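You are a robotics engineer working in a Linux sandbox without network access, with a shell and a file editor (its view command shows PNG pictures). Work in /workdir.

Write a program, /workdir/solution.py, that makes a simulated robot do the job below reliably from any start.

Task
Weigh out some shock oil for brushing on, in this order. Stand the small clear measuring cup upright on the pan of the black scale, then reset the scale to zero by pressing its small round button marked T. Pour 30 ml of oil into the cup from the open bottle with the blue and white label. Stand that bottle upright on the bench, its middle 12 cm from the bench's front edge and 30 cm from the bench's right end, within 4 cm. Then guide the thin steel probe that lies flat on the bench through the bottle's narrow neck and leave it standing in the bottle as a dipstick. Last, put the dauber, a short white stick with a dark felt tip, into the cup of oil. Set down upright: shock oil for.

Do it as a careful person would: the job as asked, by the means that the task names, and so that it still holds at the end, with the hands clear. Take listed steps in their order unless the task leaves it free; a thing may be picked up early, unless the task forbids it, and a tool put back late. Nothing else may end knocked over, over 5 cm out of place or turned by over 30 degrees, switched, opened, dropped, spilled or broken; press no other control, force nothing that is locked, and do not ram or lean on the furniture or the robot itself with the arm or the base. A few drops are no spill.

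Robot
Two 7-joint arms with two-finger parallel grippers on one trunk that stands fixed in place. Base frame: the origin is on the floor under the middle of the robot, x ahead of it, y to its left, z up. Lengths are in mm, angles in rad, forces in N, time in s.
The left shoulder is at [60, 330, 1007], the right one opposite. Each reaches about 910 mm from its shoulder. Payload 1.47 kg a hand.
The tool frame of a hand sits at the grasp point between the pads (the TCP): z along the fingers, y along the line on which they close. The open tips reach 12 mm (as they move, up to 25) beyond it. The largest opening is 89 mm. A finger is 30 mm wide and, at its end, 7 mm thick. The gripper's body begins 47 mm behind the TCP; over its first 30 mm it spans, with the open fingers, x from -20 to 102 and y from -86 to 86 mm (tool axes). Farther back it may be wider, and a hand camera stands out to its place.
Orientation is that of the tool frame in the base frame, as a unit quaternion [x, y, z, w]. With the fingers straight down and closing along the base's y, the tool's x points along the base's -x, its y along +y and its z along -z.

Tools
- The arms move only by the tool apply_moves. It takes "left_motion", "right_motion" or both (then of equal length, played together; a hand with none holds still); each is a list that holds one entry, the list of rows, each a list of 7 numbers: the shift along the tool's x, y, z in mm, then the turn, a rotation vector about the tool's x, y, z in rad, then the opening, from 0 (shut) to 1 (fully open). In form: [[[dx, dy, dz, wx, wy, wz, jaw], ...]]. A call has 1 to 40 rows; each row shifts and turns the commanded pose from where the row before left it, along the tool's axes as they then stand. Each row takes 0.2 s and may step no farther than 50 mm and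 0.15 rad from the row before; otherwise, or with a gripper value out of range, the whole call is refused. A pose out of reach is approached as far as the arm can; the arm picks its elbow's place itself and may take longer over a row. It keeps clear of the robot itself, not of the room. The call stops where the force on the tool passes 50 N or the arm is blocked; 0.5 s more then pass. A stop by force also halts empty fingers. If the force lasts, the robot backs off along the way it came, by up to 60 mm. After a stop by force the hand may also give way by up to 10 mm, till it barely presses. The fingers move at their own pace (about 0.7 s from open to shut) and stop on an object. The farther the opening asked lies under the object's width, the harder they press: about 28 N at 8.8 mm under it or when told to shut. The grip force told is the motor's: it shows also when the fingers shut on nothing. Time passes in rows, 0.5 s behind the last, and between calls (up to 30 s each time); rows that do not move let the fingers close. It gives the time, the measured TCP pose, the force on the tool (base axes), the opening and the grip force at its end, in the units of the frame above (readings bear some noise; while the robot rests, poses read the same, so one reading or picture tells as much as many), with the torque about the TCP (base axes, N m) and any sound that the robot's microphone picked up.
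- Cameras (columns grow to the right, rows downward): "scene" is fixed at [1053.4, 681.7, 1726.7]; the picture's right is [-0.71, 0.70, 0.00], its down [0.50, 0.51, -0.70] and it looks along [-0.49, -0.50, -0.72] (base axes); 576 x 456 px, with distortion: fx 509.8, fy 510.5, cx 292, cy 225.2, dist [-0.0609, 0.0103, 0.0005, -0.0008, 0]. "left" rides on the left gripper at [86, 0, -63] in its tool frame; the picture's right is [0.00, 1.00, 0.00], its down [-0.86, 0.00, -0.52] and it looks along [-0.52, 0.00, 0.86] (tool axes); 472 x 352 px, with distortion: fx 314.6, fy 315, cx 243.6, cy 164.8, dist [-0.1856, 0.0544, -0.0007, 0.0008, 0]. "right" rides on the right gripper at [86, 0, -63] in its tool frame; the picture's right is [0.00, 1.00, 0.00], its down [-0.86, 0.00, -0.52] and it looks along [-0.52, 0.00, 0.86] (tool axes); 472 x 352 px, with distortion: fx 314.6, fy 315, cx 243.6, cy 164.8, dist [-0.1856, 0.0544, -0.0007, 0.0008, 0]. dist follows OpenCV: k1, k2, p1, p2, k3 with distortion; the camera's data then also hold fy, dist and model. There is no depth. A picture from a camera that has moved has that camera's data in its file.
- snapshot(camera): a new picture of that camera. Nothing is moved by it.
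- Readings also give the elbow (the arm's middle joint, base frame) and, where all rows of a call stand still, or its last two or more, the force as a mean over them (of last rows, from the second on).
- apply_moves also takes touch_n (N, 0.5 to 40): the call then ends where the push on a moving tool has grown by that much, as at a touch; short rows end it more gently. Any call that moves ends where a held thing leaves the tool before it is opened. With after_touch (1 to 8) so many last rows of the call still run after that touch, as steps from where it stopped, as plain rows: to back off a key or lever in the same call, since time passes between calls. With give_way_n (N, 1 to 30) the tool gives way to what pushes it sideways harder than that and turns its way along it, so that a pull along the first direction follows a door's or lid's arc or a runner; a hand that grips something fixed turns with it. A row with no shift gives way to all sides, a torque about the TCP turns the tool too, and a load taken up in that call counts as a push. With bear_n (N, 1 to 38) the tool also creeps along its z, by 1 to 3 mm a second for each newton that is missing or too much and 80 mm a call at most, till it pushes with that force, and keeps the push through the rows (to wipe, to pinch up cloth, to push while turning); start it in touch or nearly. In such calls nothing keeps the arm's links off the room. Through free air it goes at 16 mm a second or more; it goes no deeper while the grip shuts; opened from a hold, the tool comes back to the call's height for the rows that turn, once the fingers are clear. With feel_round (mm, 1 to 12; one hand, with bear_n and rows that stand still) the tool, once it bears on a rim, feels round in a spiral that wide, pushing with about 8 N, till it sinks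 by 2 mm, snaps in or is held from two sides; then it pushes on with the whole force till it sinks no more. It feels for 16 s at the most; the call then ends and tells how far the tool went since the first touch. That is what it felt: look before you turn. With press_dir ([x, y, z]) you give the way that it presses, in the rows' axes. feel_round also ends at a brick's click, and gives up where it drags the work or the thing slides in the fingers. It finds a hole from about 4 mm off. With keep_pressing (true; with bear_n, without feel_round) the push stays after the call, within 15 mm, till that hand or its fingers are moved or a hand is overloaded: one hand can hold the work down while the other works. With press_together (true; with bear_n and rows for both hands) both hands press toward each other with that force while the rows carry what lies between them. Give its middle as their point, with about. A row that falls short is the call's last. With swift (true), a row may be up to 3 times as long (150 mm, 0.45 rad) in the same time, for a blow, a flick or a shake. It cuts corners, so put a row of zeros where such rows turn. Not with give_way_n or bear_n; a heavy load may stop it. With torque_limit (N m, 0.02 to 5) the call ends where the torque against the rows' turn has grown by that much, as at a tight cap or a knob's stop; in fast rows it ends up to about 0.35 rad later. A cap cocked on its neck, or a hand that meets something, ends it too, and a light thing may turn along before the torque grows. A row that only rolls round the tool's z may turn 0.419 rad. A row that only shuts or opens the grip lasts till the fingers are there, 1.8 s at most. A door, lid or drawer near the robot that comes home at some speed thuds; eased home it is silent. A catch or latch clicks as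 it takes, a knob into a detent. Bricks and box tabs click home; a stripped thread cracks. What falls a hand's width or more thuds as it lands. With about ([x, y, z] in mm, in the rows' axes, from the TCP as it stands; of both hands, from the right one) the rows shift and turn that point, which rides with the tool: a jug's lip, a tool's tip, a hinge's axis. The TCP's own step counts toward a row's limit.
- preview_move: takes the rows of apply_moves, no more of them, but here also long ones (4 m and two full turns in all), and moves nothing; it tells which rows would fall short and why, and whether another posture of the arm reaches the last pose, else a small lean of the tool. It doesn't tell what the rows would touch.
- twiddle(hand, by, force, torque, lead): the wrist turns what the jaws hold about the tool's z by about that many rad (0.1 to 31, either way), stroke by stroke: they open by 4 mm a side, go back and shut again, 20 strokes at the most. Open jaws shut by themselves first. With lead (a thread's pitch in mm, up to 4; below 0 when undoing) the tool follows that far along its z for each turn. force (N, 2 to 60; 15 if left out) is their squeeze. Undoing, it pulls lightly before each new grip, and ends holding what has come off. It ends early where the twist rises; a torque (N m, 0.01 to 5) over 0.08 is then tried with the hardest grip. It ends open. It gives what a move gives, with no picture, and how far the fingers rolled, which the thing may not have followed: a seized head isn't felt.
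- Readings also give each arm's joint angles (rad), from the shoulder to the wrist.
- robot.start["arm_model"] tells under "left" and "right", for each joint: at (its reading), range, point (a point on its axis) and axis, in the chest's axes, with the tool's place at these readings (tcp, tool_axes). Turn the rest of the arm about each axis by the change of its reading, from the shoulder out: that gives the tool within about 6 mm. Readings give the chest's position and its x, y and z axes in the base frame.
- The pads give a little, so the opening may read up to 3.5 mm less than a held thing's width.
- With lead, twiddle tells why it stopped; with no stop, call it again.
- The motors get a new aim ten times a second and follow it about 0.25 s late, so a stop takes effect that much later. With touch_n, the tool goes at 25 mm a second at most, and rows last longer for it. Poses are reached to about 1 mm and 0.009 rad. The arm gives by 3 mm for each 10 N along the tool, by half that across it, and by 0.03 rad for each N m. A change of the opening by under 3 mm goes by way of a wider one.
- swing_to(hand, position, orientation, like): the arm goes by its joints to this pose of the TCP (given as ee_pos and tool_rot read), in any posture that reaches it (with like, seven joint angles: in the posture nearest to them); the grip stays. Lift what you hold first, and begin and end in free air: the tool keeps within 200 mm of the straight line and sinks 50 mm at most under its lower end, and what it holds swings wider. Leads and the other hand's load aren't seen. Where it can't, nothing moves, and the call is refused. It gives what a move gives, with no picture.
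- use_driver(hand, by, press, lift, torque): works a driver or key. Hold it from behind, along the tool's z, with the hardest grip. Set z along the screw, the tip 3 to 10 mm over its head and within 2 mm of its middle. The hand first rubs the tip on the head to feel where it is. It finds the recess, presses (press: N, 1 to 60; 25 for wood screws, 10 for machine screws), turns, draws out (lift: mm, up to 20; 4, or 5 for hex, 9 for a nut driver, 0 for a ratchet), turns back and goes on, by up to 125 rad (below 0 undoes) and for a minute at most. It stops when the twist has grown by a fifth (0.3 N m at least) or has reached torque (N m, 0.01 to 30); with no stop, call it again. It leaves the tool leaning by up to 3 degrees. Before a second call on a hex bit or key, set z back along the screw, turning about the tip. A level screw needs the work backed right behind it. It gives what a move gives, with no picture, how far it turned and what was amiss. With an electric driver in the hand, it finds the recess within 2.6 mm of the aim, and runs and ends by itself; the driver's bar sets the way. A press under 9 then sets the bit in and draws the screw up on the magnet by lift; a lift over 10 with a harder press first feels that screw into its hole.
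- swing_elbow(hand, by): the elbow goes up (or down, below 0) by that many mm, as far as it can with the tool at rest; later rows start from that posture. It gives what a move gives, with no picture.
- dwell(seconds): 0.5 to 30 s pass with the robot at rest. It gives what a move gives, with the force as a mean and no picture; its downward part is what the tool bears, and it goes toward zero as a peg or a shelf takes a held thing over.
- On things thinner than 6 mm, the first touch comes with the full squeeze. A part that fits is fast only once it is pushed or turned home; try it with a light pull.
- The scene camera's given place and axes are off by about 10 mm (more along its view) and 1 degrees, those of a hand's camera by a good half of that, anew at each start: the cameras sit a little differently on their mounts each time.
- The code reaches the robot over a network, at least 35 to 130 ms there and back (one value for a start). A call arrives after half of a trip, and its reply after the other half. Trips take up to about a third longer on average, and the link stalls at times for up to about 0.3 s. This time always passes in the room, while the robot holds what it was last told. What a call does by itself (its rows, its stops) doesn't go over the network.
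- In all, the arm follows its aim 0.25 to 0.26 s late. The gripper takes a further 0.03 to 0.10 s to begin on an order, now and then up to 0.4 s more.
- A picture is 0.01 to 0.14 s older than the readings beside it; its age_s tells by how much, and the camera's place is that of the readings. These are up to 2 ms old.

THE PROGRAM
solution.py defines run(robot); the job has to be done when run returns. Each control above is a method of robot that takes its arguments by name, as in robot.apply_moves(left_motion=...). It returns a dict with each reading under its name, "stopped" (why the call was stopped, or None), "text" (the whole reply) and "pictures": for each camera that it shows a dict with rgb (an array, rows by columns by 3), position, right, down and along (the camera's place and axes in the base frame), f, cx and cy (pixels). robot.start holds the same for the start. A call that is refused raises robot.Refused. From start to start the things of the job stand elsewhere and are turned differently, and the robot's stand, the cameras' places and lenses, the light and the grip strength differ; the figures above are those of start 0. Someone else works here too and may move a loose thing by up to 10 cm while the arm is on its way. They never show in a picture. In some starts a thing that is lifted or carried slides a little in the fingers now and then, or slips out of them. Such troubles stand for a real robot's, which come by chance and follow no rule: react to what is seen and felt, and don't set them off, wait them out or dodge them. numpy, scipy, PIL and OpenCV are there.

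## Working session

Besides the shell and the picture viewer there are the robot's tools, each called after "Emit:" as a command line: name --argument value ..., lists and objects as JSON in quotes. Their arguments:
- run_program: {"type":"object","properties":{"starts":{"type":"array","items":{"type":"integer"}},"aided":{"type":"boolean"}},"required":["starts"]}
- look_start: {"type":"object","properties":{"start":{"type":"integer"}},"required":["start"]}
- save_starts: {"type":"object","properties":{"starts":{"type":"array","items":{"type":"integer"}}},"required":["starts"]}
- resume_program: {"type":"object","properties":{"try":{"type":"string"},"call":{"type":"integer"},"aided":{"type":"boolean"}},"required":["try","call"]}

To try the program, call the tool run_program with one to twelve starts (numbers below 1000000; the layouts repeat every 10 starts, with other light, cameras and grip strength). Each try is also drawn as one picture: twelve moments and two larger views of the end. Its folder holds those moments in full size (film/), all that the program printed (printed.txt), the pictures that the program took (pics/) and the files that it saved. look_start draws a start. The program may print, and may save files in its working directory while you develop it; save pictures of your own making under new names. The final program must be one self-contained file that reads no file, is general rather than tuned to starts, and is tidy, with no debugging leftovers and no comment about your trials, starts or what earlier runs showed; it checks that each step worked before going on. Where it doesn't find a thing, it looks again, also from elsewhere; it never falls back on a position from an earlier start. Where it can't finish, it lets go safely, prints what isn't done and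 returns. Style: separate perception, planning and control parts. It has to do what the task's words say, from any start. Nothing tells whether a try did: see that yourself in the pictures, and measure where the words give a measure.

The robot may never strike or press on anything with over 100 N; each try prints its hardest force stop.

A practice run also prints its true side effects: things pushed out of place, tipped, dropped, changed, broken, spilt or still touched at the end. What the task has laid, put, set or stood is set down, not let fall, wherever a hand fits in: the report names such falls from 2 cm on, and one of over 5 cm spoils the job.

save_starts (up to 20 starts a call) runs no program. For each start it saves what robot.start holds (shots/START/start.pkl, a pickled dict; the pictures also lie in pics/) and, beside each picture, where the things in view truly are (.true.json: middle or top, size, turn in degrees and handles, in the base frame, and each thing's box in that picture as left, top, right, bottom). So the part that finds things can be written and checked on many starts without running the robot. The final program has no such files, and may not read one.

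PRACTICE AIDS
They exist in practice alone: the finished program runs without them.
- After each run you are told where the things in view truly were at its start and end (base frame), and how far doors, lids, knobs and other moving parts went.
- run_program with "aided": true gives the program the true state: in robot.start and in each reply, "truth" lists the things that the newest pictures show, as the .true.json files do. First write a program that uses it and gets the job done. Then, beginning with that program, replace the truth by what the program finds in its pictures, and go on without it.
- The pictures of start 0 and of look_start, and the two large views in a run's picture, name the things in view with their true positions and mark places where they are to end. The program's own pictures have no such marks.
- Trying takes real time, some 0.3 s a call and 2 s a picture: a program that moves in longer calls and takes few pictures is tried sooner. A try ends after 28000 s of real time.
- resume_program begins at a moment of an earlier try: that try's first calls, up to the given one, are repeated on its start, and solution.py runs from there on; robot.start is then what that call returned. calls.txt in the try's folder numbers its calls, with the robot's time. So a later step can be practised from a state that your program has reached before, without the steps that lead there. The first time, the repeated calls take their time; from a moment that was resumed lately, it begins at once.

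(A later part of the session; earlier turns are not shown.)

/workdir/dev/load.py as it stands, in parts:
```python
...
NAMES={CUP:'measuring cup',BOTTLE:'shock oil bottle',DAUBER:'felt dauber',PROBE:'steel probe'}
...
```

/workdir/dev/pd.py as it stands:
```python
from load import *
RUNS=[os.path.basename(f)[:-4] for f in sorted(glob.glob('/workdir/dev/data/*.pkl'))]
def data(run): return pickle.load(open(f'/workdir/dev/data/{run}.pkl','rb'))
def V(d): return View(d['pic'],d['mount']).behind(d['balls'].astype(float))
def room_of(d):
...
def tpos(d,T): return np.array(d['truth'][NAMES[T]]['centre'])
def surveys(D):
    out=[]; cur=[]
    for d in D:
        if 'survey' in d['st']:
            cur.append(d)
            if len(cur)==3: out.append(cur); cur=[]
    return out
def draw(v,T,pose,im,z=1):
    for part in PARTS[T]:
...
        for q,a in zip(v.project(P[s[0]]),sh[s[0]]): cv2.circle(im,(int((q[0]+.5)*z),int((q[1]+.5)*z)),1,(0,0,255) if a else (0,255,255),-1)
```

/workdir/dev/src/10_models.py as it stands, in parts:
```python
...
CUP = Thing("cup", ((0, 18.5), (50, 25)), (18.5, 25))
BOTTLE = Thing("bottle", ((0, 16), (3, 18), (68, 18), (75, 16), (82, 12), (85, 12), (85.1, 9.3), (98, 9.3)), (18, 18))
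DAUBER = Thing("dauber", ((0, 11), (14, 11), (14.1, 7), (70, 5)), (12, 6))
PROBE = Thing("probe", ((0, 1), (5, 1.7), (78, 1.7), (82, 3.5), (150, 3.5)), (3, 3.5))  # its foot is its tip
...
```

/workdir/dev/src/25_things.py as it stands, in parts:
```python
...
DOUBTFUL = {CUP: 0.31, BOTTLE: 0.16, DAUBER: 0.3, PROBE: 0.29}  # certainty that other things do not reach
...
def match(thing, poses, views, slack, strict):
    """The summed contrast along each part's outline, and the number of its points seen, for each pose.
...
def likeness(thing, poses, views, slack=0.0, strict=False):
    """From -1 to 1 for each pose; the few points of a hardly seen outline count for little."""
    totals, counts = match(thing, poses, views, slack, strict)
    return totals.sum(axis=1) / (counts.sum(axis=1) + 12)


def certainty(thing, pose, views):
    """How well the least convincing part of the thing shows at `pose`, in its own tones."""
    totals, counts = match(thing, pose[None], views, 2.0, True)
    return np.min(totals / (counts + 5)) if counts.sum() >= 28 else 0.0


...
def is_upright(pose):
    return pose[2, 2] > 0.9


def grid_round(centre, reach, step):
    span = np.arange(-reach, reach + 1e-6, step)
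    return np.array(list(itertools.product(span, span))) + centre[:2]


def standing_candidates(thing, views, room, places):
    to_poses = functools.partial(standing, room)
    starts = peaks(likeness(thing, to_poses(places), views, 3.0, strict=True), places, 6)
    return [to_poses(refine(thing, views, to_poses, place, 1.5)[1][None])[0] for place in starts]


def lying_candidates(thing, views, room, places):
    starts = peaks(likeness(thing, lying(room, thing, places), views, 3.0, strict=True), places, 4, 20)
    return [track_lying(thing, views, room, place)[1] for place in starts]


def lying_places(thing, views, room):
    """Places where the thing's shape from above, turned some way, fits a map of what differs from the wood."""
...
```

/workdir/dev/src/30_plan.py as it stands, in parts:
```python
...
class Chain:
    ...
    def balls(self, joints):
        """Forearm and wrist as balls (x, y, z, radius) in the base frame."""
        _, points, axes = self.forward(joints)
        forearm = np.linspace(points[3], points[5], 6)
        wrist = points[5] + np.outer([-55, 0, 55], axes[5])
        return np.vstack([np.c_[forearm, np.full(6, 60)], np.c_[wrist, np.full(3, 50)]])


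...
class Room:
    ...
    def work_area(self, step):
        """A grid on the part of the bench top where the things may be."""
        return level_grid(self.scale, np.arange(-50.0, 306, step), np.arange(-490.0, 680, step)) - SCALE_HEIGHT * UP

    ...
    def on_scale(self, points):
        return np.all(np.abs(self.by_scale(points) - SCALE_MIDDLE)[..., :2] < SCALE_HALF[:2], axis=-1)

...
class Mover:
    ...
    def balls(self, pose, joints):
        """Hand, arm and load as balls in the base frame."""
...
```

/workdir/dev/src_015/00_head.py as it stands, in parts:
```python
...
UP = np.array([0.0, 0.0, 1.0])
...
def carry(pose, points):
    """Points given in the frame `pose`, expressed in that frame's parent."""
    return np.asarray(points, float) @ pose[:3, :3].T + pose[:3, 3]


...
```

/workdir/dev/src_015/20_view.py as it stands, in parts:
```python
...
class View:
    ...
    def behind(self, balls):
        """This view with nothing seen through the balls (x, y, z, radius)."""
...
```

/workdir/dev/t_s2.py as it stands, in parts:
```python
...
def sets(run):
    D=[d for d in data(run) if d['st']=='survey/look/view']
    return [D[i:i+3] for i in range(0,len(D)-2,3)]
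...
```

```bash
cd /workdir/dev; cat src/50_skills.py src/60_job.py
```

```text
# ======================================================================================
# Control: skills that join perception, planning and the arms
# ======================================================================================

CALIBRATION_LOOKS = (
    Look(0, 32, 290), Look(25, 35, 250, 50, (0.25, -0.2)), Look(-25, 35, 250, -50, (-0.25, -0.2)),
    Look(0, 8, 270, 0, (0.3, -0.35)), Look(0, 58, 245, 0, (0.0, 0.25)), Look(-35, 25, 260, 20, (-0.4, -0.25)),
    Look(35, 25, 260, -20, (0.4, -0.1)), Look(15, 15, 260, 35), Look(-15, 15, 260, -35))
SURVEY_LOOKS = (Look(0, 25, 340), Look(35, 25, 320), Look(-35, 35, 340))
SURVEY_PLACES = ((100, 440, 0), (100, 230, 0), (60, -330, 0))  # in the scale's frame; the last is by the corner
DISPLAY_LOOKS = (Look(15, 20, 210, 0, (0.0, 0.08)), Look(-5, 28, 230, 0, (0.0, 0.08)), Look(35, 28, 230, 0, (0.0, 0)))
DISPLAY_CORNERS = np.array([[x, y, 0] for x in (-14, 14) for y in (-32, 0, 32)])


class Worker:
    """The robot at the bench."""

    def __init__(self, robot):
        self.robot = robot
        self.readings = dict(robot.start)
        self.arms = [Arm(robot, side, self.readings) for side in HANDS]
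        self.room = Room()
        self.tare = 0  # grams that the scale leaves out
        self.oil = 0   # grams in the cup, as last read

    # ---- getting about

    def other(self, arm):
        return self.arms[1 - self.arms.index(arm)]

    def nearest(self, point):
        return min(self.arms, key=lambda arm: np.linalg.norm(point - arm.chain.shoulder))

    def mover(self, arm):
        other = self.other(arm)
        resting = Mover(other.chain, self.room, None, other.gap, other.load, 0).balls(other.pose, other.joints)
        gap = arm.gap if arm.load else max(arm.gap, arm.opening)
        return Mover(arm.chain, self.room, Cloud(resting), gap, arm.load, self.room.clutter)

    def travel(self, arm, ways, purpose):
        """Go to the beginning of the first of `ways` that can be reached, and return that way."""
        for way in itertools.islice(ways, 12):
            for may_swing in (True, False):
                legs = plan_travel(self.mover(arm), arm.joints, arm.aim, way, may_swing)
                if legs is None:
                    break
                if all(arm.take(leg) for leg in legs):
                    return way
        raise Trouble(f"the {arm.side} arm has no clear way to {purpose}")

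    def park(self):
        """Bring the empty hands to their rests, high above the bench's front edge."""
        for arm in sorted(self.arms, key=lambda arm: -arm.pose[2, 3]):
            outside = np.sign(arm.chain.shoulder[1]) * 50
            rests = [make_pose([*arm.chain.shoulder[:2] + [ahead, outside], self.room.top + 260], tool_axes(0, 1.0))
                     for ahead in (360, 420)]
            if not arm.load and not any(arm.is_at(rest, 20) for rest in rests):
                mover = self.mover(arm)
                self.travel(arm, (way for rest in rests for way in mover.easy_ways([rest], least=20)), "its rest")

    # ---- looking

    def view(self, arm):
        picture = self.robot.snapshot(camera=arm.side)["pictures"][arm.side]
        return View(picture, arm.mount).behind(np.vstack([each.balls() for each in self.arms]))

    def look(self, arm, target, wish, spread=np.zeros((1, 3)), **changes):
        arm.opening = FULL_GAP
        self.travel(arm, plan_looks(self.mover(arm).but(**changes), arm.camera, target, wish, spread), "a look")
        return self.view(arm)

    def first_views(self):
        """The pictures at hand, then others for which the hands only turn where they are."""
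        yield from (View(self.readings["pictures"][name]) for name in ("right", "left", "scene"))
        for inwards, arm in itertools.product((0.0, 0.5), self.arms):
            arm.move(make_pose(arm.aim[:3, 3], tool_axes(-inwards * np.sign(arm.chain.shoulder[1]), 0.7)))
            yield self.view(arm)

    def find_scale(self):
        """Find the scale; its display, seen from several sides, also tells how each hand's camera really sits."""
        lowest_hand = min(arm.pose[2, 3] for arm in self.arms)
        sightings = (find_display(view, (lowest_hand - 500, lowest_hand - 80)) for view in self.first_views())
        sighting = next(filter(None, sightings), None)
        if sighting is None:
            raise Trouble("the scale was not found")
        self.room.scale = sighting.frame
        frames = []
        for arm in reversed(self.arms):
            self.park()
            frames.append(self.calibrate(arm))
        self.room.scale = part_way(*frames, 0.5)

    def calibrate(self, arm):
        sightings = []
        for wish in CALIBRATION_LOOKS:
            height = self.room.scale[2, 3]
            sighting = find_display(self.look(arm, self.room.scale[:3, 3], wish), (height - 120, height + 80))
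            sightings += [sighting] if sighting else []
            if len(sightings) >= 3:
                self.room.scale, mount, misfit = fit_scale(sightings, self.room.scale)
                if len(sightings) >= 6 and misfit < 0.6:
                    arm.mount = mount
                    return self.room.scale
        raise Trouble(f"the {arm.side} camera could not be checked against the scale")

    def survey(self):
        """Look over the bench, from other sides too if need be, and note where the things are."""
        room, views, found = self.room, [], {}
        room.clutter = BOTTLE.height
        for wish, leniency in zip(SURVEY_LOOKS, (1.0, 0.88, 0.75)):
            views += [self.look(self.nearest(target), target, wish) for target in carry(room.scale, SURVEY_PLACES)]
            if room.bench is None:
                room.bench = find_bench(views[-1], room)
            views.append(self.look_at_scale(self.arms[1]))
            burden = self.tare + read_scale(views[-1], room.scale)
            self.park()
            if burden > 3:
                views.append(self.look_at_scale(self.arms[0]))
                self.park()
            weighed = {CUP: burden > 3, DAUBER: burden > CUP_GRAMS + self.oil + 3}
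            for thing in (thing for thing in THINGS if thing not in found):
                pose = find_thing(thing, views, room, found, weighed.get(thing, False), leniency)
                if pose is not None:
                    found[thing] = room.things[thing] = pose
            if len(found) == len(THINGS) and room.bench is not None:
                room.clutter = CLUTTER_HEIGHT
                return
        missing = next((thing.name for thing in THINGS if thing not in found), "corner of the bench")
        raise Trouble(f"the {missing} was not found")

    def look_at_scale(self, arm, **changes):
        """A view in which the display can be read. The scale's place is corrected if it has been moved."""
        for wish in DISPLAY_LOOKS:
            view = self.look(arm, self.room.scale[:3, 3], wish, DISPLAY_CORNERS, **changes)
            if read_scale(view, self.room.scale) is not None:
                return view
            sighting = find_display(view, self.room.scale[2, 3] + np.array([-30, 30]))
            if sighting:
                level = shifted(sighting.frame, (self.room.scale - sighting.frame)[2, 3] * UP)
                self.room.scale = fit_scale([sighting], level, view.mount)[0]
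        raise Trouble("the scale's display cannot be read")

    def confirm(self, thing, views):
        """Make sure that a thing is where it is thought to be, and measure its pose anew."""
        before, pose = self.room.things[thing], track_thing(thing, views, self.room, self.room.things[thing])
        if pose is None or np.linalg.norm(pose[:3, 3] - before[:3, 3]) > 12:
            raise Trouble(f"the {thing.name} is not where it was")
        self.room.things[thing] = pose

    def confirm_seated(self, thing, views):
        """Make sure that the probe stands in the bottle, or the dauber in the cup."""
        holder = SEATS[thing][0]
        self.room.things.pop(thing)
        self.confirm(holder, views)
        pose = find_seated(thing, views, self.room.things)
        if pose is None:
            raise Trouble(f"the {thing.name} does not show in the {holder.name}")
        self.room.things[thing] = pose

    # ---- handling

    def pick(self, thing, plan_onward):
        """Take a thing and lift it, in a grasp that suits what `plan_onward` wants next. Returns the arm."""
        pose = self.room.things[thing]
        arm, grip = self.nearest(pose[:3, 3]), grip_for(thing, pose)
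        if not is_upright(pose) and not any(plan_grasps(self.mover(arm), thing, grip, plan_onward)):
            self.take_up(arm, thing, TURNING_GRIPS[thing], plan_lay_downs)
            arm.load.origin = self.bring(arm, plan_lay_downs).corners[-1] @ arm.load.pose
            self.put_back(arm)
        self.take_up(arm, thing, grip, plan_onward)
        return arm

    def take_up(self, arm, thing, grip, plan_onward):
        arm.opening = grip.gap
        way = self.travel(arm, plan_grasps(self.mover(arm), thing, grip, plan_onward), f"the {thing.name}")
        self.reach_for(arm, thing, grip, *way.corners)
        if grip.short:
            if not arm.touch(-UP, grip.short + 7):
                raise Trouble(f"the fingers did not meet the bench beside the {thing.name}")
            above_bench = shifted(arm.pose, 1.0 * UP)
            arm.move(above_bench)
            arm.trim(above_bench, 0.5)
        arm.set_opening(grip.opening)
        held = centred(np.linalg.inv(arm.pose) @ self.room.things.pop(thing))
        arm.load = Load(thing, grip, held, arm.pose @ held)
        arm.check_grip()
        arm.move(shifted(arm.aim, LIFT * UP), step=15)
        self.check_load(arm, [self.view(arm)] if thing in (CUP, BOTTLE) else [])

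    def reach_for(self, arm, thing, grip, start, grasp):
        """Go down to `grasp` in stages, and follow what the hand's camera shows at each."""
        planned = carry(self.room.things[thing], grip.height * UP)
        for share in (0.55, 1, 1):
            self.confirm(thing, [self.view(arm)])
            shift = carry(self.room.things[thing], grip.height * UP) - planned
            goal = shifted(part_way(start, grasp, share), shift)
            if share < 1:
                arm.move(goal, step=25)
            elif not arm.is_at(goal, 1.5):
                arm.move(goal, step=10, touch_n=6)

    def check_load(self, arm, views):
        """Make sure that the load is still well held, and measure in the views how it sits."""
        arm.check_grip()
        load = arm.load
        pose = track_held(load.thing, views, arm.pose, load.pose) if views else load.pose
        if pose is None:
            raise Trouble(f"the {load.thing.name} does not show in the fingers")
        load.pose = pose
        if load.slide() > 14:
            raise Trouble(f"the {load.thing.name} has slid in the fingers")

    def bring(self, arm, plan):
        """Carry the load to the beginning of the best way that `plan` gives, and return that way."""
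        way = self.travel(arm, plan(self.mover(arm)), f"the place for the {arm.load.thing.name}")
        arm.check_grip()
        return way

    def stand(self, arm, foot, hover=7.0):
        """Lower the load, by feel for the last stretch, until it stands on `foot`."""
        above = upright(arm.load, foot + hover * UP, tool_yaw(arm.aim))
        arm.move(above, step=10, touch_n=3)
        arm.trim(above)
        if not arm.touch(-UP, hover + 10):
            raise Trouble(f"the {arm.load.thing.name} met nothing to stand on")
        arm.check_grip()

    def let_go(self, arm):
        load, arm.load = arm.load, None
        self.room.things[load.thing] = arm.pose @ load.pose
        arm.set_opening(load.grip.release)
        arm.move(withdrawn(arm.aim, self.room), step=15)

    def free_hands(self):
        """After a mishap: put back what is held, and lift the hands clear of all things."""
        for arm in self.arms:
            if arm.load and arm.gap > arm.opening + 1.5:
                self.put_back(arm)
            elif arm.load:
                arm.load = None
                arm.set_opening(0.9 * FULL_GAP)
            arm.rise(self.room.top + BOTTLE.height + 50 - arm.pose[2, 3])

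    def put_back(self, arm):
        load = arm.load
        goal = load.tool_pose(load.origin)
        if np.linalg.norm((goal - arm.pose)[:2, 3]) > 15 or np.linalg.norm(turn_between(arm.pose, goal)) > 0.4:
            mover = self.mover(arm).but(clutter=-CLUTTER_HEIGHT)
            arm.rise(next((rise for rise in range(0, 130, 10)
                           if mover.clearance(shifted(arm.pose, rise * UP), None) > 12), 0))
            self.bring(arm, lambda mover: mover.easy_ways([shifted(goal, LIFT * UP)], least=4))
        arm.move(shifted(goal, max(0, arm.pose[2, 3] - goal[2, 3]) * UP), step=5, angle=0.05)
        arm.touch(-UP, arm.pose[2, 3] - goal[2, 3] + 15, step=1.5)
        self.let_go(arm)


# ======================================================================================
# The job
# ======================================================================================

OIL_GRAMS = 30 * 0.97         # 30 ml of silicone shock oil
BOTTLE_PLACE = (120, 300, 0)  # from the bench's front edge and from its right end
NECK_LOOKS = (Look(-15, 30, 200), Look(20, 30, 200))
CUP_LOOK = Look(15, 10, 230)
MOST_MISHAPS = 10
MOST_REPEATS = 3              # of one and the same mishap


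class Job(Worker):

    def __init__(self, robot):
        super().__init__(robot)
        self.calibrated = self.zeroed = False

    def steps_left(self):
        """The steps that are not done, in their order, by what is known of the room."""
        room = self.room

        def stands(thing, frame, reach, place=(0, 0, 0)):
            pose = room.things.get(thing)
            return (pose is not None and frame is not None and is_upright(pose)
                    and np.linalg.norm((pose[:3, 3] - carry(frame, place))[:2]) < reach)

        steps = ((self.stand_cup_on_pan, stands(CUP, room.scale, 30, PAN)),
                 (self.reset_scale, self.zeroed),
                 (self.pour_oil, self.has_enough_oil()),
                 (self.stand_bottle, stands(BOTTLE, room.bench, 25, BOTTLE_PLACE)),
                 (self.stand_probe_in_bottle, stands(PROBE, room.things.get(BOTTLE), 45)),
                 (self.put_dauber_in_cup, stands(DAUBER, room.things.get(CUP), 14)))
        return [step for step, done in steps if not done]

    def has_enough_oil(self):
        return self.oil > OIL_GRAMS - 2

    def work(self):
        """Do the steps that are left; each ends with a check of its outcome."""
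        if not self.calibrated:
            self.find_scale()
            self.calibrated = True
        self.survey()
        while steps := self.steps_left():
            steps[0]()
            if steps[0] in self.steps_left():
                raise Trouble(f"this step did not work: {describe(steps[0])}")
            self.park()

    def wind_up(self):
        if self.room.scale is not None:
            self.free_hands()
            self.park()

    def stand_cup_on_pan(self):
        pan = carry(self.room.scale, PAN)
        plan = functools.partial(plan_set_downs, foot=pan, hover=30)
        arm = self.pick(CUP, plan)
        self.bring(arm, plan)
        self.check_load(arm, [self.view(arm)])
        self.stand(arm, pan)
        self.let_go(arm)
        self.zeroed = self.oil > 0
        self.park()
        self.confirm(CUP, [self.look_at_scale(self.nearest(carry(self.room.scale, TARE_BUTTON)))])

    def reset_scale(self):
        button = carry(self.room.scale, TARE_BUTTON)
        arm = self.nearest(button)
        arm.opening = 0.0
        start, close = self.travel(arm, plan_presses(self.mover(arm), button), "the tare button").corners
        arm.move(close, step=20)
        arm.trim(close)
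        self.tare = CUP_GRAMS
        pressed = arm.touch(-UP, 12, force=5)
        arm.move(start, step=20)
        view = self.look_at_scale(arm)
        self.confirm(CUP, [view])
        self.zeroed = pressed and read_scale(view, self.room.scale) == 0

    def pour_oil(self):
        if not is_upright(self.room.things[BOTTLE]):
            self.stand_bottle()
        arm = self.pick(BOTTLE, plan_pours)
        watcher = self.other(arm)
        way = self.bring(arm, plan_pours)
        swept = Cloud(self.mover(arm).swept(arm.joints, way.corners))
        view = self.look_at_scale(watcher, other=swept)
        for _ in range(4):
            self.confirm(CUP, [view])
            self.check_load(arm, [self.view(arm), view])
            self.tilt_bottle(arm, watcher, way.pour)
            arm.wait(1.5)
            view = self.view(watcher)
            if read_scale(view, self.room.scale) is None:
                view = self.look_at_scale(watcher, other=swept)
            self.oil = read_scale(view, self.room.scale)
            if self.has_enough_oil():
                break

    def tilt_bottle(self, arm, watcher, pour):
        """Tilt steadily until the scale shows enough oil or something is amiss, and come back upright."""
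        cup, tilt = self.room.things[CUP], 60.0
        arm.move(*pour.sweep(arm.load, cup, 0, tilt))
        try:
            self.check_load(arm, [self.view(arm), self.view(watcher)])
            lip = carry(arm.load.pose, BOTTLE.height * UP)
            while tilt < min(pour.STEEPEST, 93 + 0.4 * self.oil):  # beyond this the oil is not reaching the scale
                held = track_held(BOTTLE, [self.view(arm)], arm.pose, arm.load.pose)
                grams = read_scale(self.view(watcher), self.room.scale)
                if held is None or np.linalg.norm(carry(held, BOTTLE.height * UP) - lip) > 8 or grams is None:
                    break
                self.oil = grams
                if grams + 1 > OIL_GRAMS - 0.5:  # about a gram is still on its way
                    break
                tilt += 2.0 if grams == 0 and tilt < 72 else 1.0 if grams < 15 else 0.6
                arm.pass_through([pour.pose(arm.load, cup, tilt)])
        finally:
            arm.move(*pour.sweep(arm.load, cup, tilt, 0, 6)[1:])

    def stand_bottle(self):
        place = carry(self.room.bench, BOTTLE_PLACE)
        plan = functools.partial(plan_set_downs, foot=place, hover=45)
        arm = next((arm for arm in self.arms if arm.load), None) or self.pick(BOTTLE, plan)
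        self.bring(arm, plan)
        self.check_load(arm, [self.view(arm)])
        self.stand(arm, place)
        self.let_go(arm)
        self.confirm(BOTTLE, [self.view(arm)])

    def stand_probe_in_bottle(self):
        def inside(height):
            return self.room.things[BOTTLE][:3, 3] + (3 + height) * UP

        plan = functools.partial(plan_set_downs, foot=inside(0), hover=125, into=(BOTTLE,))
        arm = self.pick(PROBE, plan)
        watcher = self.other(arm)
        self.bring(arm, plan)
        spread = np.outer([-30, 0, 50], UP)
        views = [self.look(watcher, inside(110), wish, spread, skip=(BOTTLE,)) for wish in reversed(NECK_LOOKS)]
        self.confirm(BOTTLE, views)
        self.check_load(arm, views)
        for height in (BOTTLE.height + 5, BOTTLE.height - 23):
            goal = upright(arm.load, inside(height), tool_yaw(arm.aim))
            arm.move(goal, step=4, touch_n=2.5)
            arm.trim(goal)
        self.stand(arm, inside(0))
        self.let_go(arm)
        self.confirm_seated(PROBE, [self.view(watcher)])

    def put_dauber_in_cup(self):
        def inside(height):
            return self.room.things[CUP][:3, 3] + (2 + height) * UP

        plan = functools.partial(plan_set_downs, foot=inside(0), hover=70, into=(CUP,))
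        arm = self.pick(DAUBER, plan)
        watcher = self.other(arm)
        self.bring(arm, plan)
        view = self.look(watcher, inside(50), CUP_LOOK, np.outer([-40, 0, 50], UP), skip=(CUP,))
        self.confirm(CUP, [view])
        self.check_load(arm, [view, self.view(arm)])
        arm.move(upright(arm.load, inside(CUP.height + 10), tool_yaw(arm.aim)), step=10)
        self.stand(arm, inside(0))
        self.let_go(arm)
        self.park()
        view = self.look_at_scale(watcher)
        self.confirm_seated(DAUBER, [view])
        if read_scale(view, self.room.scale) < self.oil + 3:
            raise Trouble("the dauber's weight does not show on the scale")


def describe(step):
    return step.__name__.replace("_", " ")


def run(robot):
    job, mishaps = Job(robot), []
    for _ in range(MOST_MISHAPS + 2):
        try:
            job.wind_up()
            if len(mishaps) <= MOST_MISHAPS and all(mishaps.count(each) < MOST_REPEATS for each in mishaps):
                job.work()
            break
        except (Trouble, robot.Refused) as trouble:
            mishaps.append(str(trouble))
            print(f"Mishap: {trouble}.")
    left = job.steps_left()
    print(f"Not done: {', '.join(map(describe, left))}." if left else f"Done, with {job.oil} g of oil in the cup.")
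```

```bash
cd /workdir/dev; cat dbg.py load.py t_s4.py ed.py mkdata.py show.py calls.py
```

```text
import pickle, time, sys, traceback
np.set_printoptions(precision=1,suppress=True,linewidth=200)
rad=np.radians
NAMES={CUP:'measuring cup',BOTTLE:'shock oil bottle',DAUBER:'felt dauber',PROBE:'steel probe'}
DROPS=[]
class Spy:
    """logs every call"""
    def __init__(s,robot):
        s._r=robot; s.start=robot.start; s.Refused=robot.Refused; s.log=[('start',None,{},robot.start,{})]; s.truth={}; s.t=0; s.job=None; s.held=set(); s.notes=[]; s.dropped=set(); s.rng=np.random.default_rng(int(abs(robot.start["pictures"]["scene"]["position"][0])*10))
        s._take(robot.start,'')
    def _take(s,r,st):
        held={NAMES[a.load.thing] for a in s.job.arms if a.load} if s.job else set()
        for t in r.get('truth',[]):
            n=t['name']; o=s.truth.get(n)
            if o and n in NAMES.values() and n not in held|s.held:
                d=np.subtract(t['centre'],o['centre'])
                if np.linalg.norm(d)>8: print('  [%d] JUMP'%len(s.log),n,d,st[:30],'hand',round(min(np.linalg.norm(a.pose[:3,3]-o['centre']) for a in s.job.arms)))
            s.truth[n]=t; s.held.discard(n)
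        s.held|=held
        s.t=r.get('t',s.t)
    def __getattr__(s,name):
        f=getattr(s._r,name)
        def g(**k):
            if name=='apply_moves' and DROPS and s.job is not None and (r:=s.emulate(f,k)) is not None: pass
            else:
              try: r=f(**k)
              except s.Refused as e: print('  [%d] refused'%len(s.log),name,str(e)[:60]); s.notes.append((len(s.log),name,k,str(e))); raise
            fr=sys._getframe(1); st=[]
            while fr is not None and fr.f_code.co_name not in ('run','work'): st.append(fr.f_code.co_name); fr=fr.f_back
            st='/'.join(x for x in st[::-1] if x[0]!='<' and x not in ('play','pass_through','take'))
            s._take(r,st)
            j=s.job; info={}
            if name=='snapshot' and j is not None and j.room.scale is not None:
                info=dict(mount={a.side:a.mount for a in j.arms},scale=j.room.scale,bench=j.room.bench,things={t.name:p for t,p in j.room.things.items()},
                  load={a.side:(a.load.thing.name,a.load.pose,a.load.origin) for a in j.arms if a.load},pose={a.side:a.pose for a in j.arms},gap={a.side:a.gap for a in j.arms},joints={a.side:a.joints for a in j.arms})
            q=dict(r)
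            if 'pictures' in q: q['pictures']={c:{**p,'rgb':cv2.imencode('.jpg',p['rgb'],[cv2.IMWRITE_JPEG_QUALITY,98,cv2.IMWRITE_JPEG_SAMPLING_FACTOR,cv2.IMWRITE_JPEG_SAMPLING_FACTOR_444])[1]} for c,p in q['pictures'].items()}
            s.log.append((name,st,{a:b for a,b in k.items() if 'motion' not in a},q,info))
            if r.get('heard') and 'reset_scale' not in st: print('  [%d]'%(len(s.log)-1),'heard',r['heard'])
            return r
        return g
    def emulate(s,f,k):
        """practice only: open the fingers during a carry, to exercise the recovery"""
        fr=sys._getframe(1); st=[]
        while fr is not None: st.append(fr.f_code.co_name); fr=fr.f_back
        arm=next((a for a in s.job.arms if a.load and a.side+'_motion' in k),None)
        step=next((x for x in DROPS if x in st),None)
        if arm is None or step is None or 'bring' not in st or 'put_back' in st or step in s.dropped: return None
        rows=k[arm.side+'_motion'][0]
        if len(rows)<5: return None
        s.dropped.add(step); n=int(s.rng.integers(1,len(rows)-3)); wide=min(1,(arm.gap+14)/89)
        rows=rows[:n]+[r[:6]+[wide] for r in rows[n:n+2]]
        f(**{arm.side+'_motion':[rows]}); r=dict(f(**{arm.side+'_motion':[[[0]*6+[arm.opening/89]]]}))
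        print('  [%d] DROP'%len(s.log),step,n,np.round(r[arm.side+'_ee_pos'])); r['stopped']='emulated '+step
        return r
    def save(s):
        pickle.dump(s.log,open('log.pkl','wb')); pickle.dump(s.notes,open('notes.pkl','wb'))
SPY=None
def _err(what,thing,pose,tol):
    t=SPY.truth.get(NAMES[thing]) if 'truth' in SPY.start else None
    if t and pose is not None:
        e=carry(pose,thing.height/2*UP)-t['centre']; a=np.degrees(np.arccos(np.clip(pose[2,2],-1,1)))-t['tilt']
        if np.linalg.norm(e)>tol or (abs(a)>5 and thing is not PROBE): print('  [%d] err'%(len(SPY.log)-1),what,thing.name,e,round(a))
def _wrap(cls,name,after):
    f=getattr(cls,name)
    def g(self,*a,**k):
        r=f(self,*a,**k); after(self,r,*a); return r
    g.__name__='<'+name; g.__code__=g.__code__.replace(co_name='<w>'); setattr(cls,name,g)
_wrap(Worker,'confirm',lambda w,r,thing,views:_err('confirm',thing,w.room.things[thing],4.5))
_ft=find_thing
def find_thing(thing,*a):
    r=_ft(thing,*a)
    _err('search',thing,r,6) if r is not None else print('  [%d] miss'%len(SPY.log),thing.name)
    return r
_wrap(Worker,'check_load',lambda w,r,arm,views:(_err('load',arm.load.thing,arm.pose@arm.load.pose,5.5), arm.load.slide()>4.5 and print('  [%d] slide'%len(SPY.log),arm.load.thing.name,round(arm.load.slide()))))
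_ti=Trouble.__init__
def _ti2(self,*a): _ti(self,*a); print('  [%d] %s:'%(len(SPY.log)-1,SPY.log[-1][1]),end=' ')
Trouble.__init__=_ti2
_run=run; _init=Worker.__init__
def _init2(self,robot):
    _init(self,robot); robot.job=self
Worker.__init__=_init2
def run(robot):
    global SPY
    SPY=spy=Spy(robot)
    try: _run(spy)
    except Exception: print(traceback.format_exc()[-700:])
    finally: spy.save(); print('t',round(spy.t),'calls',len(spy.log))
import glob,pickle,json,time,os
for _f in sorted(glob.glob('/workdir/dev/src/*.py')): exec(compile(open(_f).read(),_f,'exec'))
from mont import mont
np.set_printoptions(precision=2,suppress=True,linewidth=200)
rad=np.radians
def start(s): return pickle.load(open(f'/workdir/shots/{s}/start.pkl','rb'))
def truth0(s):
    th={}
    for c in ('scene','left','right'):
        for t in json.load(open(f'/workdir/shots/{s}/pics/000_{c}.true.json'))['things']: th[t['name']]=t
    return th
def truth_room(s):
    th=truth0(s%10)
    r=Room(); b=th['bench front']['top']; r.bench=make_pose([b[0]-125,b[1]-600,860])
    r.scale=make_pose(np.array(th['kitchen scale pan']['top'])-PAN)
    for T,n in ((CUP,'measuring cup'),(BOTTLE,'shock oil bottle'),(DAUBER,'felt dauber')): r.things[T]=make_pose([*th[n]['centre'][:2],860])
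    r.things[PROBE]=make_pose(np.array(th['steel probe']['centre'])+[75,0,-0.5],turn([0,-np.pi/2,0]))
    return r
def getlog(run):
    a,_,b=str(run).partition('.'); d=glob.glob(f'/workdir/runs/{int(a):03d}_'+(f'start{b}' if b else '*'))[0]
    log=pickle.load(open(d+'/log.pkl','rb'))
    for e in log[1:]:
        for p in e[3].get('pictures',{}).values(): p['rgb']=cv2.imdecode(p['rgb'],1)
    return log
def shots(run,has=''):
    for i,(n,st,k,r,info) in enumerate(getlog(run)):
        if n=='snapshot' and has in st:
            c=k['camera']; yield i,st,c,r['pictures'][c],info,{t['name']:t for t in r.get('truth',[])}
def label(rgb,txt):
    im=np.ascontiguousarray(np.clip(rgb,0,255).astype(np.uint8)[...,::-1]); cv2.putText(im,txt,(3,13),0,0.45,(0,255,0),1); return im
TH={t.name:t for t in (CUP,BOTTLE,DAUBER,PROBE)}
NAMES={CUP:'measuring cup',BOTTLE:'shock oil bottle',DAUBER:'felt dauber',PROBE:'steel probe'}
def rebuild(log,i):
    """state after call i; room as at the last snapshot"""
    class R: start=log[0][3]
    w=Job(R); info=None
    for e in log[1:i+1]:
        if e[0]!='snapshot': w.readings.update(e[3])
        elif e[4]: info=e[4]
    w.room.scale=info['scale']; w.room.clutter=20; w.room.things={TH[n]:p for n,p in info['things'].items()}
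    w.room.bench=info['bench']
    for a in w.arms:
        a.aim=a.pose; a.mount=info['mount'][a.side]; a.opening=a.gap
        if a.side in info['load']: n,p,o=info['load'][a.side]; a.load=Load(TH[n],grip_for(TH[n],o),p,o)
    return w
def yp(p): return (round(np.degrees(tool_yaw(p))),round(np.degrees(np.arcsin(-p[2,2]))))
from t_s2 import *
def err(T,p,d): 
    t=d['truth'][NAMES[T]]
    return 'MISS' if p is None else f"{np.linalg.norm(carry(p,T.height/2*UP)[:2]-t['centre'][:2]):.0f}"+('' if is_upright(p)==(t['tilt']<25) else '!POSE')
for run in sys.argv[1:]:
    seen=set()
    for S in sets(run)[:6]:
        key=str([np.round(tpos(S[-1],T)/10) for T in NAMES])
        if key in seen and run not in('17.0',): continue
        seen.add(key)
        views=[V(d) for d in S]; room=room_of(S[0]); out=[]; t0=time.time()
        for T in (BOTTLE,CUP,DAUBER,PROBE):
            poses=[*lying_candidates(T,views,room),*(() if T is PROBE else standing_candidates(T,views,room))]
            F=[(certainty(T,p,views),likeness(T,p[None],views)[0],p) for p in poses]
            ok=[f for f in F if f[0]>DOUBTFUL[T]]; best=max(ok or F,key=lambda f:f[0]+f[1]*bool(ok)); tp=tpos(S[-1],T)
            bad=[f for f in F if np.linalg.norm(carry(f[2],T.height/2*UP)[:2]-tp[:2])>35]
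            out.append(f"{T.name[:3]}{'*' if room.on_scale(tp) else ''} {best[0]:.2f}{'' if ok else '?'}@{err(T,best[2],S[-1])} ({max([f[0] for f in bad]+[0]):.2f})")
            if ok: views=[v.behind(T.balls(best[2])) for v in views]
        print(run,S[0]['i'],*out,f'{time.time()-t0:.0f}s',sep='  ',flush=True)
def sub(f,a,b):
    s=open(f).read(); assert s.count(a)==1,(f,a,s.count(a)); open(f,'w').write(s.replace(a,b))
def between(f,a,b,new):
    s=open(f).read(); i=s.index(a); j=s.index(b,i) if b else len(s); open(f,'w').write(s[:i]+new+s[j:])
from load import *
import sys
def dataset(run):
    log=getlog(run); b=log[0][3]; chest=make_pose(b["chest position"], np.array(b["chest axes"]).T); C={h:Chain(b['arm_model'][h],chest) for h in HANDS}
    T={t['name']:t for t in b.get('truth',[])}; out=[]
    for i,(n,st,k,r,info) in enumerate(log):
        if i: T.update({t['name']:t for t in r.get('truth',[])})
        if n=='snapshot' and info and 'calibrate' not in st:
            c=k['camera']; balls=[]
            for h in HANDS:
                hb=hand_balls(round(info['gap'][h])); balls+=[np.c_[carry(info['pose'][h],hb[:,:3]),hb[:,3]],C[h].balls(info['joints'][h])]
            if 'tilt_bottle/view' in st and i%7: continue
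            out.append(dict(run=run,i=i,st=st,cam=c,pic=r['pictures'][c],mount=info['mount'][c],balls=np.vstack(balls).astype(np.float32),info=info,
                truth={n:dict(T[n]) for n in list(NAMES.values())+['bench front'] if n in T},seen=[t['name'] for t in r.get('truth',[])]))
    return out
os.makedirs('data',exist_ok=True)
for run in sys.argv[1:]:
    d=dataset(run); pickle.dump(d,open(f'data/{run}.pkl','wb')); print(run,len(d))
from load import *
import sys
run=sys.argv[1]; has=sys.argv[2]; sl=slice(*[int(a) if a else None for a in sys.argv[3].split(':')]) if len(sys.argv)>3 else slice(None)
ims=[label(p['rgb'],f'{i} {c} {st[-40:]}') for i,st,c,p,info,T in shots(run,has)][sl]
cols=int(sys.argv[4]) if len(sys.argv)>4 else 4
mont(ims,'../tmp/m.png',cols,size=(1760//cols,int(1760//cols*352/472)))
from load import *
import sys
lo,hi=int(sys.argv[2]),int(sys.argv[3]); t=0
for i,(n,st,k,r,info) in enumerate(getlog(sys.argv[1])):
    if lo<=i<hi:
        if n=='snapshot': print(i,'snap',k['camera'],st[-30:],[(t['name'][-6:],t['centre'],t.get('tilt')) for t in r.get('truth',[]) if t['name'] in ('measuring cup','shock oil bottle','felt dauber','steel probe')])
        elif 't' in r: print(i,round(r['t'],1),n[:5],st[-40:],*[f"| {np.round(r[h+'_ee_pos'],1)} g{r[h+'_finger_gap']:.1f} F{np.round(r[h+'_wrist_force'],1)}" for h in HANDS],(r.get('stopped') or '')[:80],r.get('heard') or '')
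```

```bash
cd /workdir/dev; cat t_s2.py; ls data; df -h /workdir | tail -1; du -sh ../runs
```

```text
from pd import *
import sys
def sets(run):
    D=[d for d in data(run) if d['st']=='survey/look/view']
    return [D[i:i+3] for i in range(0,len(D)-2,3)]
def report(T,cand,views,room,tp):
    F=sorted([(certainty(T,p,views),p) for p in cand(T,views,room)],key=lambda e:-e[0])
    out=[]
    for r,p in F[:3]:
        e=np.linalg.norm(carry(p,T.height/2*UP)[:2]-tp[:2]); tt,cc=match(T,p[None],views,2.0,True)
        out.append(f"{r:.2f}@{e:.0f} {np.round(tt[0]/(cc[0]+5),2)}/{cc[0].astype(int)} L{likeness(T,p[None],views)[0]:.2f}")
    return ' | '.join(out)
if __name__=='__main__':
  for run in sys.argv[1:]:
    for S in sets(run)[:4]:
        views=[V(d) for d in S]; room=room_of(S[0])
        print(run,S[0]['i'],'bottle',report(BOTTLE,standing_candidates,views,room,tpos(S[-1],BOTTLE)))
        if S[-1]['truth']['measuring cup']['tilt']>30: print('     cup',report(CUP,lying_candidates,views,room,tpos(S[-1],CUP)))
11.2.pkl
11.6.pkl
12.16.pkl
12.3.pkl
12.4.pkl
12.5.pkl
12.7.pkl
12.8.pkl
14.3.pkl
14.6.pkl
14.9.pkl
15.12.pkl
17.0.pkl
17.1.pkl
17.2.pkl
17.3.pkl
18.0.pkl
18.1.pkl
18.2.pkl
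8.pkl
9.0.pkl
9.1.pkl
/dev/vda        252G  2.7G   79G   4% /
784M	../runs
```

```bash
cd /workdir/dev; cat pd.py; cat > t_s4.py <<'EOF'
from t_s2 import *
def err(T,p,d): 
    t=d['truth'][NAMES[T]]
    return 'MISS' if p is None else f"{np.linalg.norm(carry(p,T.height/2*UP)[:2]-t['centre'][:2]):.0f}"+('' if is_upright(p)==(t['tilt']<25) else '!POSE')
for run in sys.argv[1:]:
    seen=set()
    for S in sets(run)[:6]:
        key=str([np.round(tpos(S[-1],T)/10) for T in NAMES])
        if key in seen: continue
        seen.add(key)
        views=[V(d) for d in S]; room=room_of(S[0]); out=[]; t0=time.time()
        for T in (BOTTLE,CUP,DAUBER,PROBE):
            poses=lying_candidates(T,views,room,lying_places(T,views,room))+([] if T is PROBE else standing_candidates(T,views,room,room.work_area(4).reshape(-1,3)[:,:2]))
            F=[(certainty(T,p,views),likeness(T,p[None],views)[0],p) for p in poses]
            best=max(F,key=lambda f:f[0]+f[1]); ok=best[0]>DOUBTFUL[T]; tp=tpos(S[-1],T)
            bad=[f for f in F if np.linalg.norm(carry(f[2],T.height/2*UP)[:2]-tp[:2])>35]
            out.append(f"{T.name[:3]}{'*' if room.on_scale(tp) else ''}{'~' if S[-1]['truth'][NAMES[T]]['tilt']>25 and T is not PROBE else ''} {best[0]:.2f}{'' if ok else '?'}@{err(T,best[2],S[-1])} ({max([f[0] for f in bad]+[0]):.2f})")
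            if ok: views=[v.behind(T.balls(best[2])) for v in views]
        print(run,S[0]['i'],*out,f'{time.time()-t0:.0f}s',sep='  ',flush=True)
EOF
(python t_s4.py 8 9.0 9.1 11.2 11.6 12.16 12.3 12.4 12.5 12.7 12.8 > /tmp/a.txt 2>&1 &) ; python t_s4.py 14.3 14.6 14.9 15.12 17.0 17.1 17.2 17.3 18.0 18.1 18.2 > /tmp/b.txt 2>&1; cat /tmp/a.txt /tmp/b.txt
```

```text
from load import *
RUNS=[os.path.basename(f)[:-4] for f in sorted(glob.glob('/workdir/dev/data/*.pkl'))]
def data(run): return pickle.load(open(f'/workdir/dev/data/{run}.pkl','rb'))
def V(d): return View(d['pic'],d['mount']).behind(d['balls'].astype(float))
def room_of(d):
    r=Room(); r.scale=d['info']['scale']; b=d['truth']['bench front']['top']; r.bench=make_pose([b[0]-125,b[1]-600,r.top]); return r
def tpos(d,T): return np.array(d['truth'][NAMES[T]]['centre'])
def surveys(D):
    out=[]; cur=[]
    for d in D:
        if 'survey' in d['st']:
            cur.append(d)
            if len(cur)==3: out.append(cur); cur=[]
    return out
def draw(v,T,pose,im,z=1):
    for part in PARTS[T]:
        p,o,s=outline(T,part,carry(np.linalg.inv(pose),v.eye)[None],is_upright(pose)); P=carry(pose,p[0]); sh=v.shows(P[None])[0]
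        for q,a in zip(v.project(P[s[0]]),sh[s[0]]): cv2.circle(im,(int((q[0]+.5)*z),int((q[1]+.5)*z)),1,(0,0,255) if a else (0,255,255),-1)
8  51  bot 0.37@1 (0.00)  cup 0.47@3 (0.28)  dau 0.49@1 (0.20)  pro 0.40@1 (0.00)  24s
9.0  51  bot 0.37@1 (0.00)  cup 0.44@3 (0.29)  dau 0.48@1 (0.17)  pro 0.40@1 (0.27)  25s
9.1  49  bot 0.38@1 (0.00)  cup 0.42@0 (0.23)  dau 0.47@1 (0.22)  pro 0.35@2 (0.00)  26s
11.2  43  bot 0.43@1 (0.11)  cup 0.46@3 (0.29)  dau 0.44@1 (0.18)  pro 0.40@3 (0.00)  26s
11.6  39  bot 0.45@1 (0.00)  cup 0.49@1 (0.18)  dau 0.43@1 (0.16)  pro 0.43@3 (0.00)  24s
12.16  39  bot 0.45@1 (0.00)  cup 0.47@2 (0.23)  dau 0.45@0 (0.17)  pro 0.35@2 (0.00)  26s
12.3  49  bot 0.43@1 (0.00)  cup 0.43@0 (0.15)  dau 0.41@1 (0.19)  pro 0.40@0 (0.28)  29s
12.4  49  bot 0.41@1 (0.00)  cup 0.52@2 (0.22)  dau 0.41@1 (0.18)  pro 0.43@4 (0.00)  26s
12.5  43  bot 0.45@1 (0.00)  cup 0.47@3 (0.27)  dau 0.45@2 (0.17)  pro 0.38@1 (0.00)  23s
12.7  41  bot 0.42@0 (0.00)  cup 0.43@7!POSE (0.26)  dau 0.40@1 (0.13)  pro 0.38@4 (0.00)  23s
12.8  41  bot 0.44@0 (0.00)  cup 0.49@1 (0.19)  dau 0.50@1 (0.13)  pro 0.42@4 (0.00)  23s
14.3  51  bot 0.43@1 (0.00)  cup 0.37@0 (0.17)  dau 0.44@1 (0.19)  pro 0.38@1 (0.25)  24s
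14.6  39  bot 0.45@1 (0.00)  cup 0.49@1 (0.24)  dau 0.43@1 (0.18)  pro 0.44@2 (0.00)  25s
14.6  256  bot 0.38@1 (0.00)  cup* 0.34@0 (0.25)  dau~ 0.53@1 (0.19)  pro 0.14?@646!POSE (0.14)  28s
14.9  48  bot 0.43@1 (0.00)  cup 0.51@8!POSE (0.27)  dau 0.14?@515 (0.14)  pro 0.40@2 (0.00)  25s
15.12  45  bot 0.45@3 (0.11)  cup 0.42@3 (0.30)  dau 0.45@2 (0.13)  pro 0.42@4 (0.17)  24s
15.12  112  bot~ 0.20@2 (0.00)  cup* 0.11?@1 (0.18)  dau 0.44@2 (0.13)  pro 0.41@4 (0.00)  26s
17.0  51  bot 0.37@1 (0.00)  cup 0.45@3 (0.28)  dau 0.48@1 (0.19)  pro 0.40@1 (0.18)  28s
17.0  80  bot 0.18@1 (0.00)  cup~ 0.56@1 (0.24)  dau 0.48@1 (0.17)  pro 0.40@1 (0.00)  24s
17.1  49  bot 0.37@1 (0.00)  cup 0.39@1 (0.26)  dau 0.47@0 (0.23)  pro 0.38@1 (0.00)  24s
17.1  80  bot 0.37@1 (0.00)  cup~ 0.53@2 (0.24)  dau 0.48@1 (0.14)  pro 0.38@1 (0.00)  23s
17.2  49  bot 0.43@1 (0.00)  cup 0.44@3 (0.29)  dau 0.44@0 (0.18)  pro 0.41@4 (0.25)  24s
17.2  78  bot 0.43@1 (0.00)  cup 0.50@2 (0.28)  dau 0.44@1 (0.20)  pro 0.42@2 (0.00)  23s
17.2  240  bot* 0.42@1 (0.00)  cup* 0.25?@1 (0.26)  dau 0.44@0 (0.23)  pro 0.41@3 (0.00)  24s
17.2  299  bot 0.35@2 (0.00)  cup* 0.25?@1 (0.24)  dau 0.44@1 (0.22)  pro 0.43@3 (0.00)  25s
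17.3  51  bot 0.43@1 (0.00)  cup 0.37@1 (0.21)  dau 0.41@1 (0.12)  pro 0.37@0 (0.16)  24s
17.3  80  bot 0.42@1 (0.00)  cup* 0.37@1 (0.21)  dau 0.45@1 (0.15)  pro 0.38@0 (0.17)  24s
17.3  106  bot 0.42@1 (0.00)  cup* 0.32@1 (0.22)  dau 0.41@1 (0.22)  pro 0.37@1 (0.12)  22s
17.3  275  bot~ 0.00?@721!POSE (0.00)  cup* 0.47@1 (0.18)  dau 0.44@0 (0.11)  pro 0.39@0 (0.00)  21s
18.0  51  bot 0.34@1 (0.00)  cup 0.45@3 (0.29)  dau 0.48@0 (0.17)  pro 0.38@1 (0.00)  21s
18.0  84  bot 0.18@1 (0.00)  cup~ 0.59@2 (0.23)  dau 0.48@1 (0.14)  pro 0.39@1 (0.18)  22s
18.1  49  bot 0.37@0 (0.00)  cup 0.47@0 (0.27)  dau 0.48@0 (0.21)  pro 0.38@1 (0.27)  22s
18.1  84  bot 0.36@0 (0.00)  cup~ 0.29?@531!POSE (0.29)  dau 0.48@0 (0.13)  pro 0.38@1 (0.16)  20s
18.2  49  bot 0.43@1 (0.00)  cup 0.44@3 (0.30)  dau 0.44@1 (0.18)  pro 0.42@4 (0.00)  22s
18.2  82  bot 0.43@1 (0.00)  cup~ 0.50@1 (0.25)  dau 0.44@1 (0.20)  pro 0.41@3 (0.00)  23s
```

```bash
cd /workdir/dev; cat > t_s7.py <<'EOF'
from t_s2 import *
for run in sys.argv[1:]:
    seen=set()
    for S in sets(run)[:6]:
        T=CUP; tp=tpos(S[-1],T); key=str(np.round(tp/10))
        views=[V(d) for d in S]; room=room_of(S[0])
        if key in seen or room.on_scale(tp): continue
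        seen.add(key)
        spots=grid_round(tp,28,4)
        places=np.array([[*spot, yaw] for spot in spots for yaw in np.arange(0, 2 * np.pi, 0.15)])
        out=[]
        for nm,poses in (('stand',standing_candidates(T,views,room,spots)),('lie',lying_candidates(T,views,room,places))):
            F=[(certainty(T,p,views),likeness(T,p[None],views)[0],p) for p in poses]
            c,l,p=max(F,key=lambda f:f[0]+f[1]); tt,cc=match(T,p[None],views,0.0,False)
            out.append(f"{nm} c{c:.2f} l{l:.2f} sum{tt.sum():.0f}/{cc.sum():.0f}")
        print(run,S[0]['i'],'LYING' if S[-1]['truth'][NAMES[T]]['tilt']>25 else 'stand',*out,sep='  ',flush=True)
EOF
(python t_s7.py 8 9.0 9.1 11.2 11.6 12.16 12.3 12.4 12.5 12.7 12.8 > /tmp/a.txt 2>&1 &) ; python t_s7.py 14.3 14.6 14.9 15.12 17.0 17.1 17.2 17.3 18.0 18.1 18.2 > /tmp/b.txt 2>&1; cat /tmp/a.txt /tmp/b.txt
```

```text
8  51  stand  stand c0.45 l0.37 sum50/124  lie c0.33 l0.32 sum28/76
9.0  51  stand  stand c0.42 l0.36 sum49/124  lie c0.29 l0.33 sum29/76
9.1  49  stand  stand c0.38 l0.32 sum38/107  lie c0.31 l0.30 sum23/63
11.2  43  stand  stand c0.46 l0.33 sum29/76  lie c0.38 l0.31 sum19/51
11.6  39  stand  stand c0.49 l0.37 sum27/62  lie c0.45 l0.32 sum16/38
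12.16  39  stand  stand c0.47 l0.34 sum25/62  lie c0.44 l0.31 sum15/38
12.3  49  stand  stand c0.32 l0.38 sum51/124  lie c0.26 l0.38 sum33/76
12.4  49  stand  stand c0.52 l0.38 sum28/62  lie c0.34 l0.26 sum13/38
12.5  43  stand  stand c0.47 l0.36 sum43/107  lie c0.32 l0.31 sum23/61
12.7  41  stand  stand c0.35 l0.36 sum49/124  lie c0.34 l0.39 sum35/76
12.8  41  stand  stand c0.49 l0.37 sum27/62  lie c0.44 l0.36 sum18/38
14.3  51  stand  stand c0.30 l0.38 sum51/124  lie c0.32 l0.35 sum30/76
14.6  39  stand  stand c0.49 l0.36 sum26/62  lie c0.46 l0.32 sum16/38
14.9  48  stand  stand c0.49 l0.39 sum29/62  lie c0.51 l0.42 sum21/38
15.12  45  stand  stand c0.44 l0.32 sum28/75  lie c0.31 l0.27 sum16/47
17.0  51  stand  stand c0.43 l0.36 sum49/124  lie c0.31 l0.31 sum27/76
17.0  80  LYING  stand c0.23 l0.22 sum30/124  lie c0.56 l0.48 sum42/76
17.1  49  stand  stand c0.36 l0.31 sum37/108  lie c0.29 l0.30 sum23/65
17.1  80  LYING  stand c0.25 l0.25 sum23/81  lie c0.53 l0.45 sum29/52
17.2  49  stand  stand c0.43 l0.32 sum29/78  lie c0.34 l0.30 sum19/52
17.2  78  stand  stand c0.50 l0.37 sum28/62  lie c0.45 l0.36 sum18/38
17.3  51  stand  stand c0.29 l0.38 sum51/124  lie c0.31 l0.34 sum30/76
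18.0  51  stand  stand c0.42 l0.36 sum49/124  lie c0.30 l0.33 sum29/76
18.0  84  LYING  stand c0.26 l0.33 sum29/77  lie c0.55 l0.46 sum27/47
18.1  49  stand  stand c0.38 l0.32 sum38/107  lie c0.31 l0.31 sum23/63
18.1  84  LYING  stand c0.16 l0.20 sum15/62  lie c0.37 l0.45 sum22/38
18.2  49  stand  stand c0.43 l0.33 sum28/75  lie c0.37 l0.32 sum19/48
18.2  82  LYING  stand c0.22 l0.22 sum24/94  lie c0.50 l0.45 sum32/59
```

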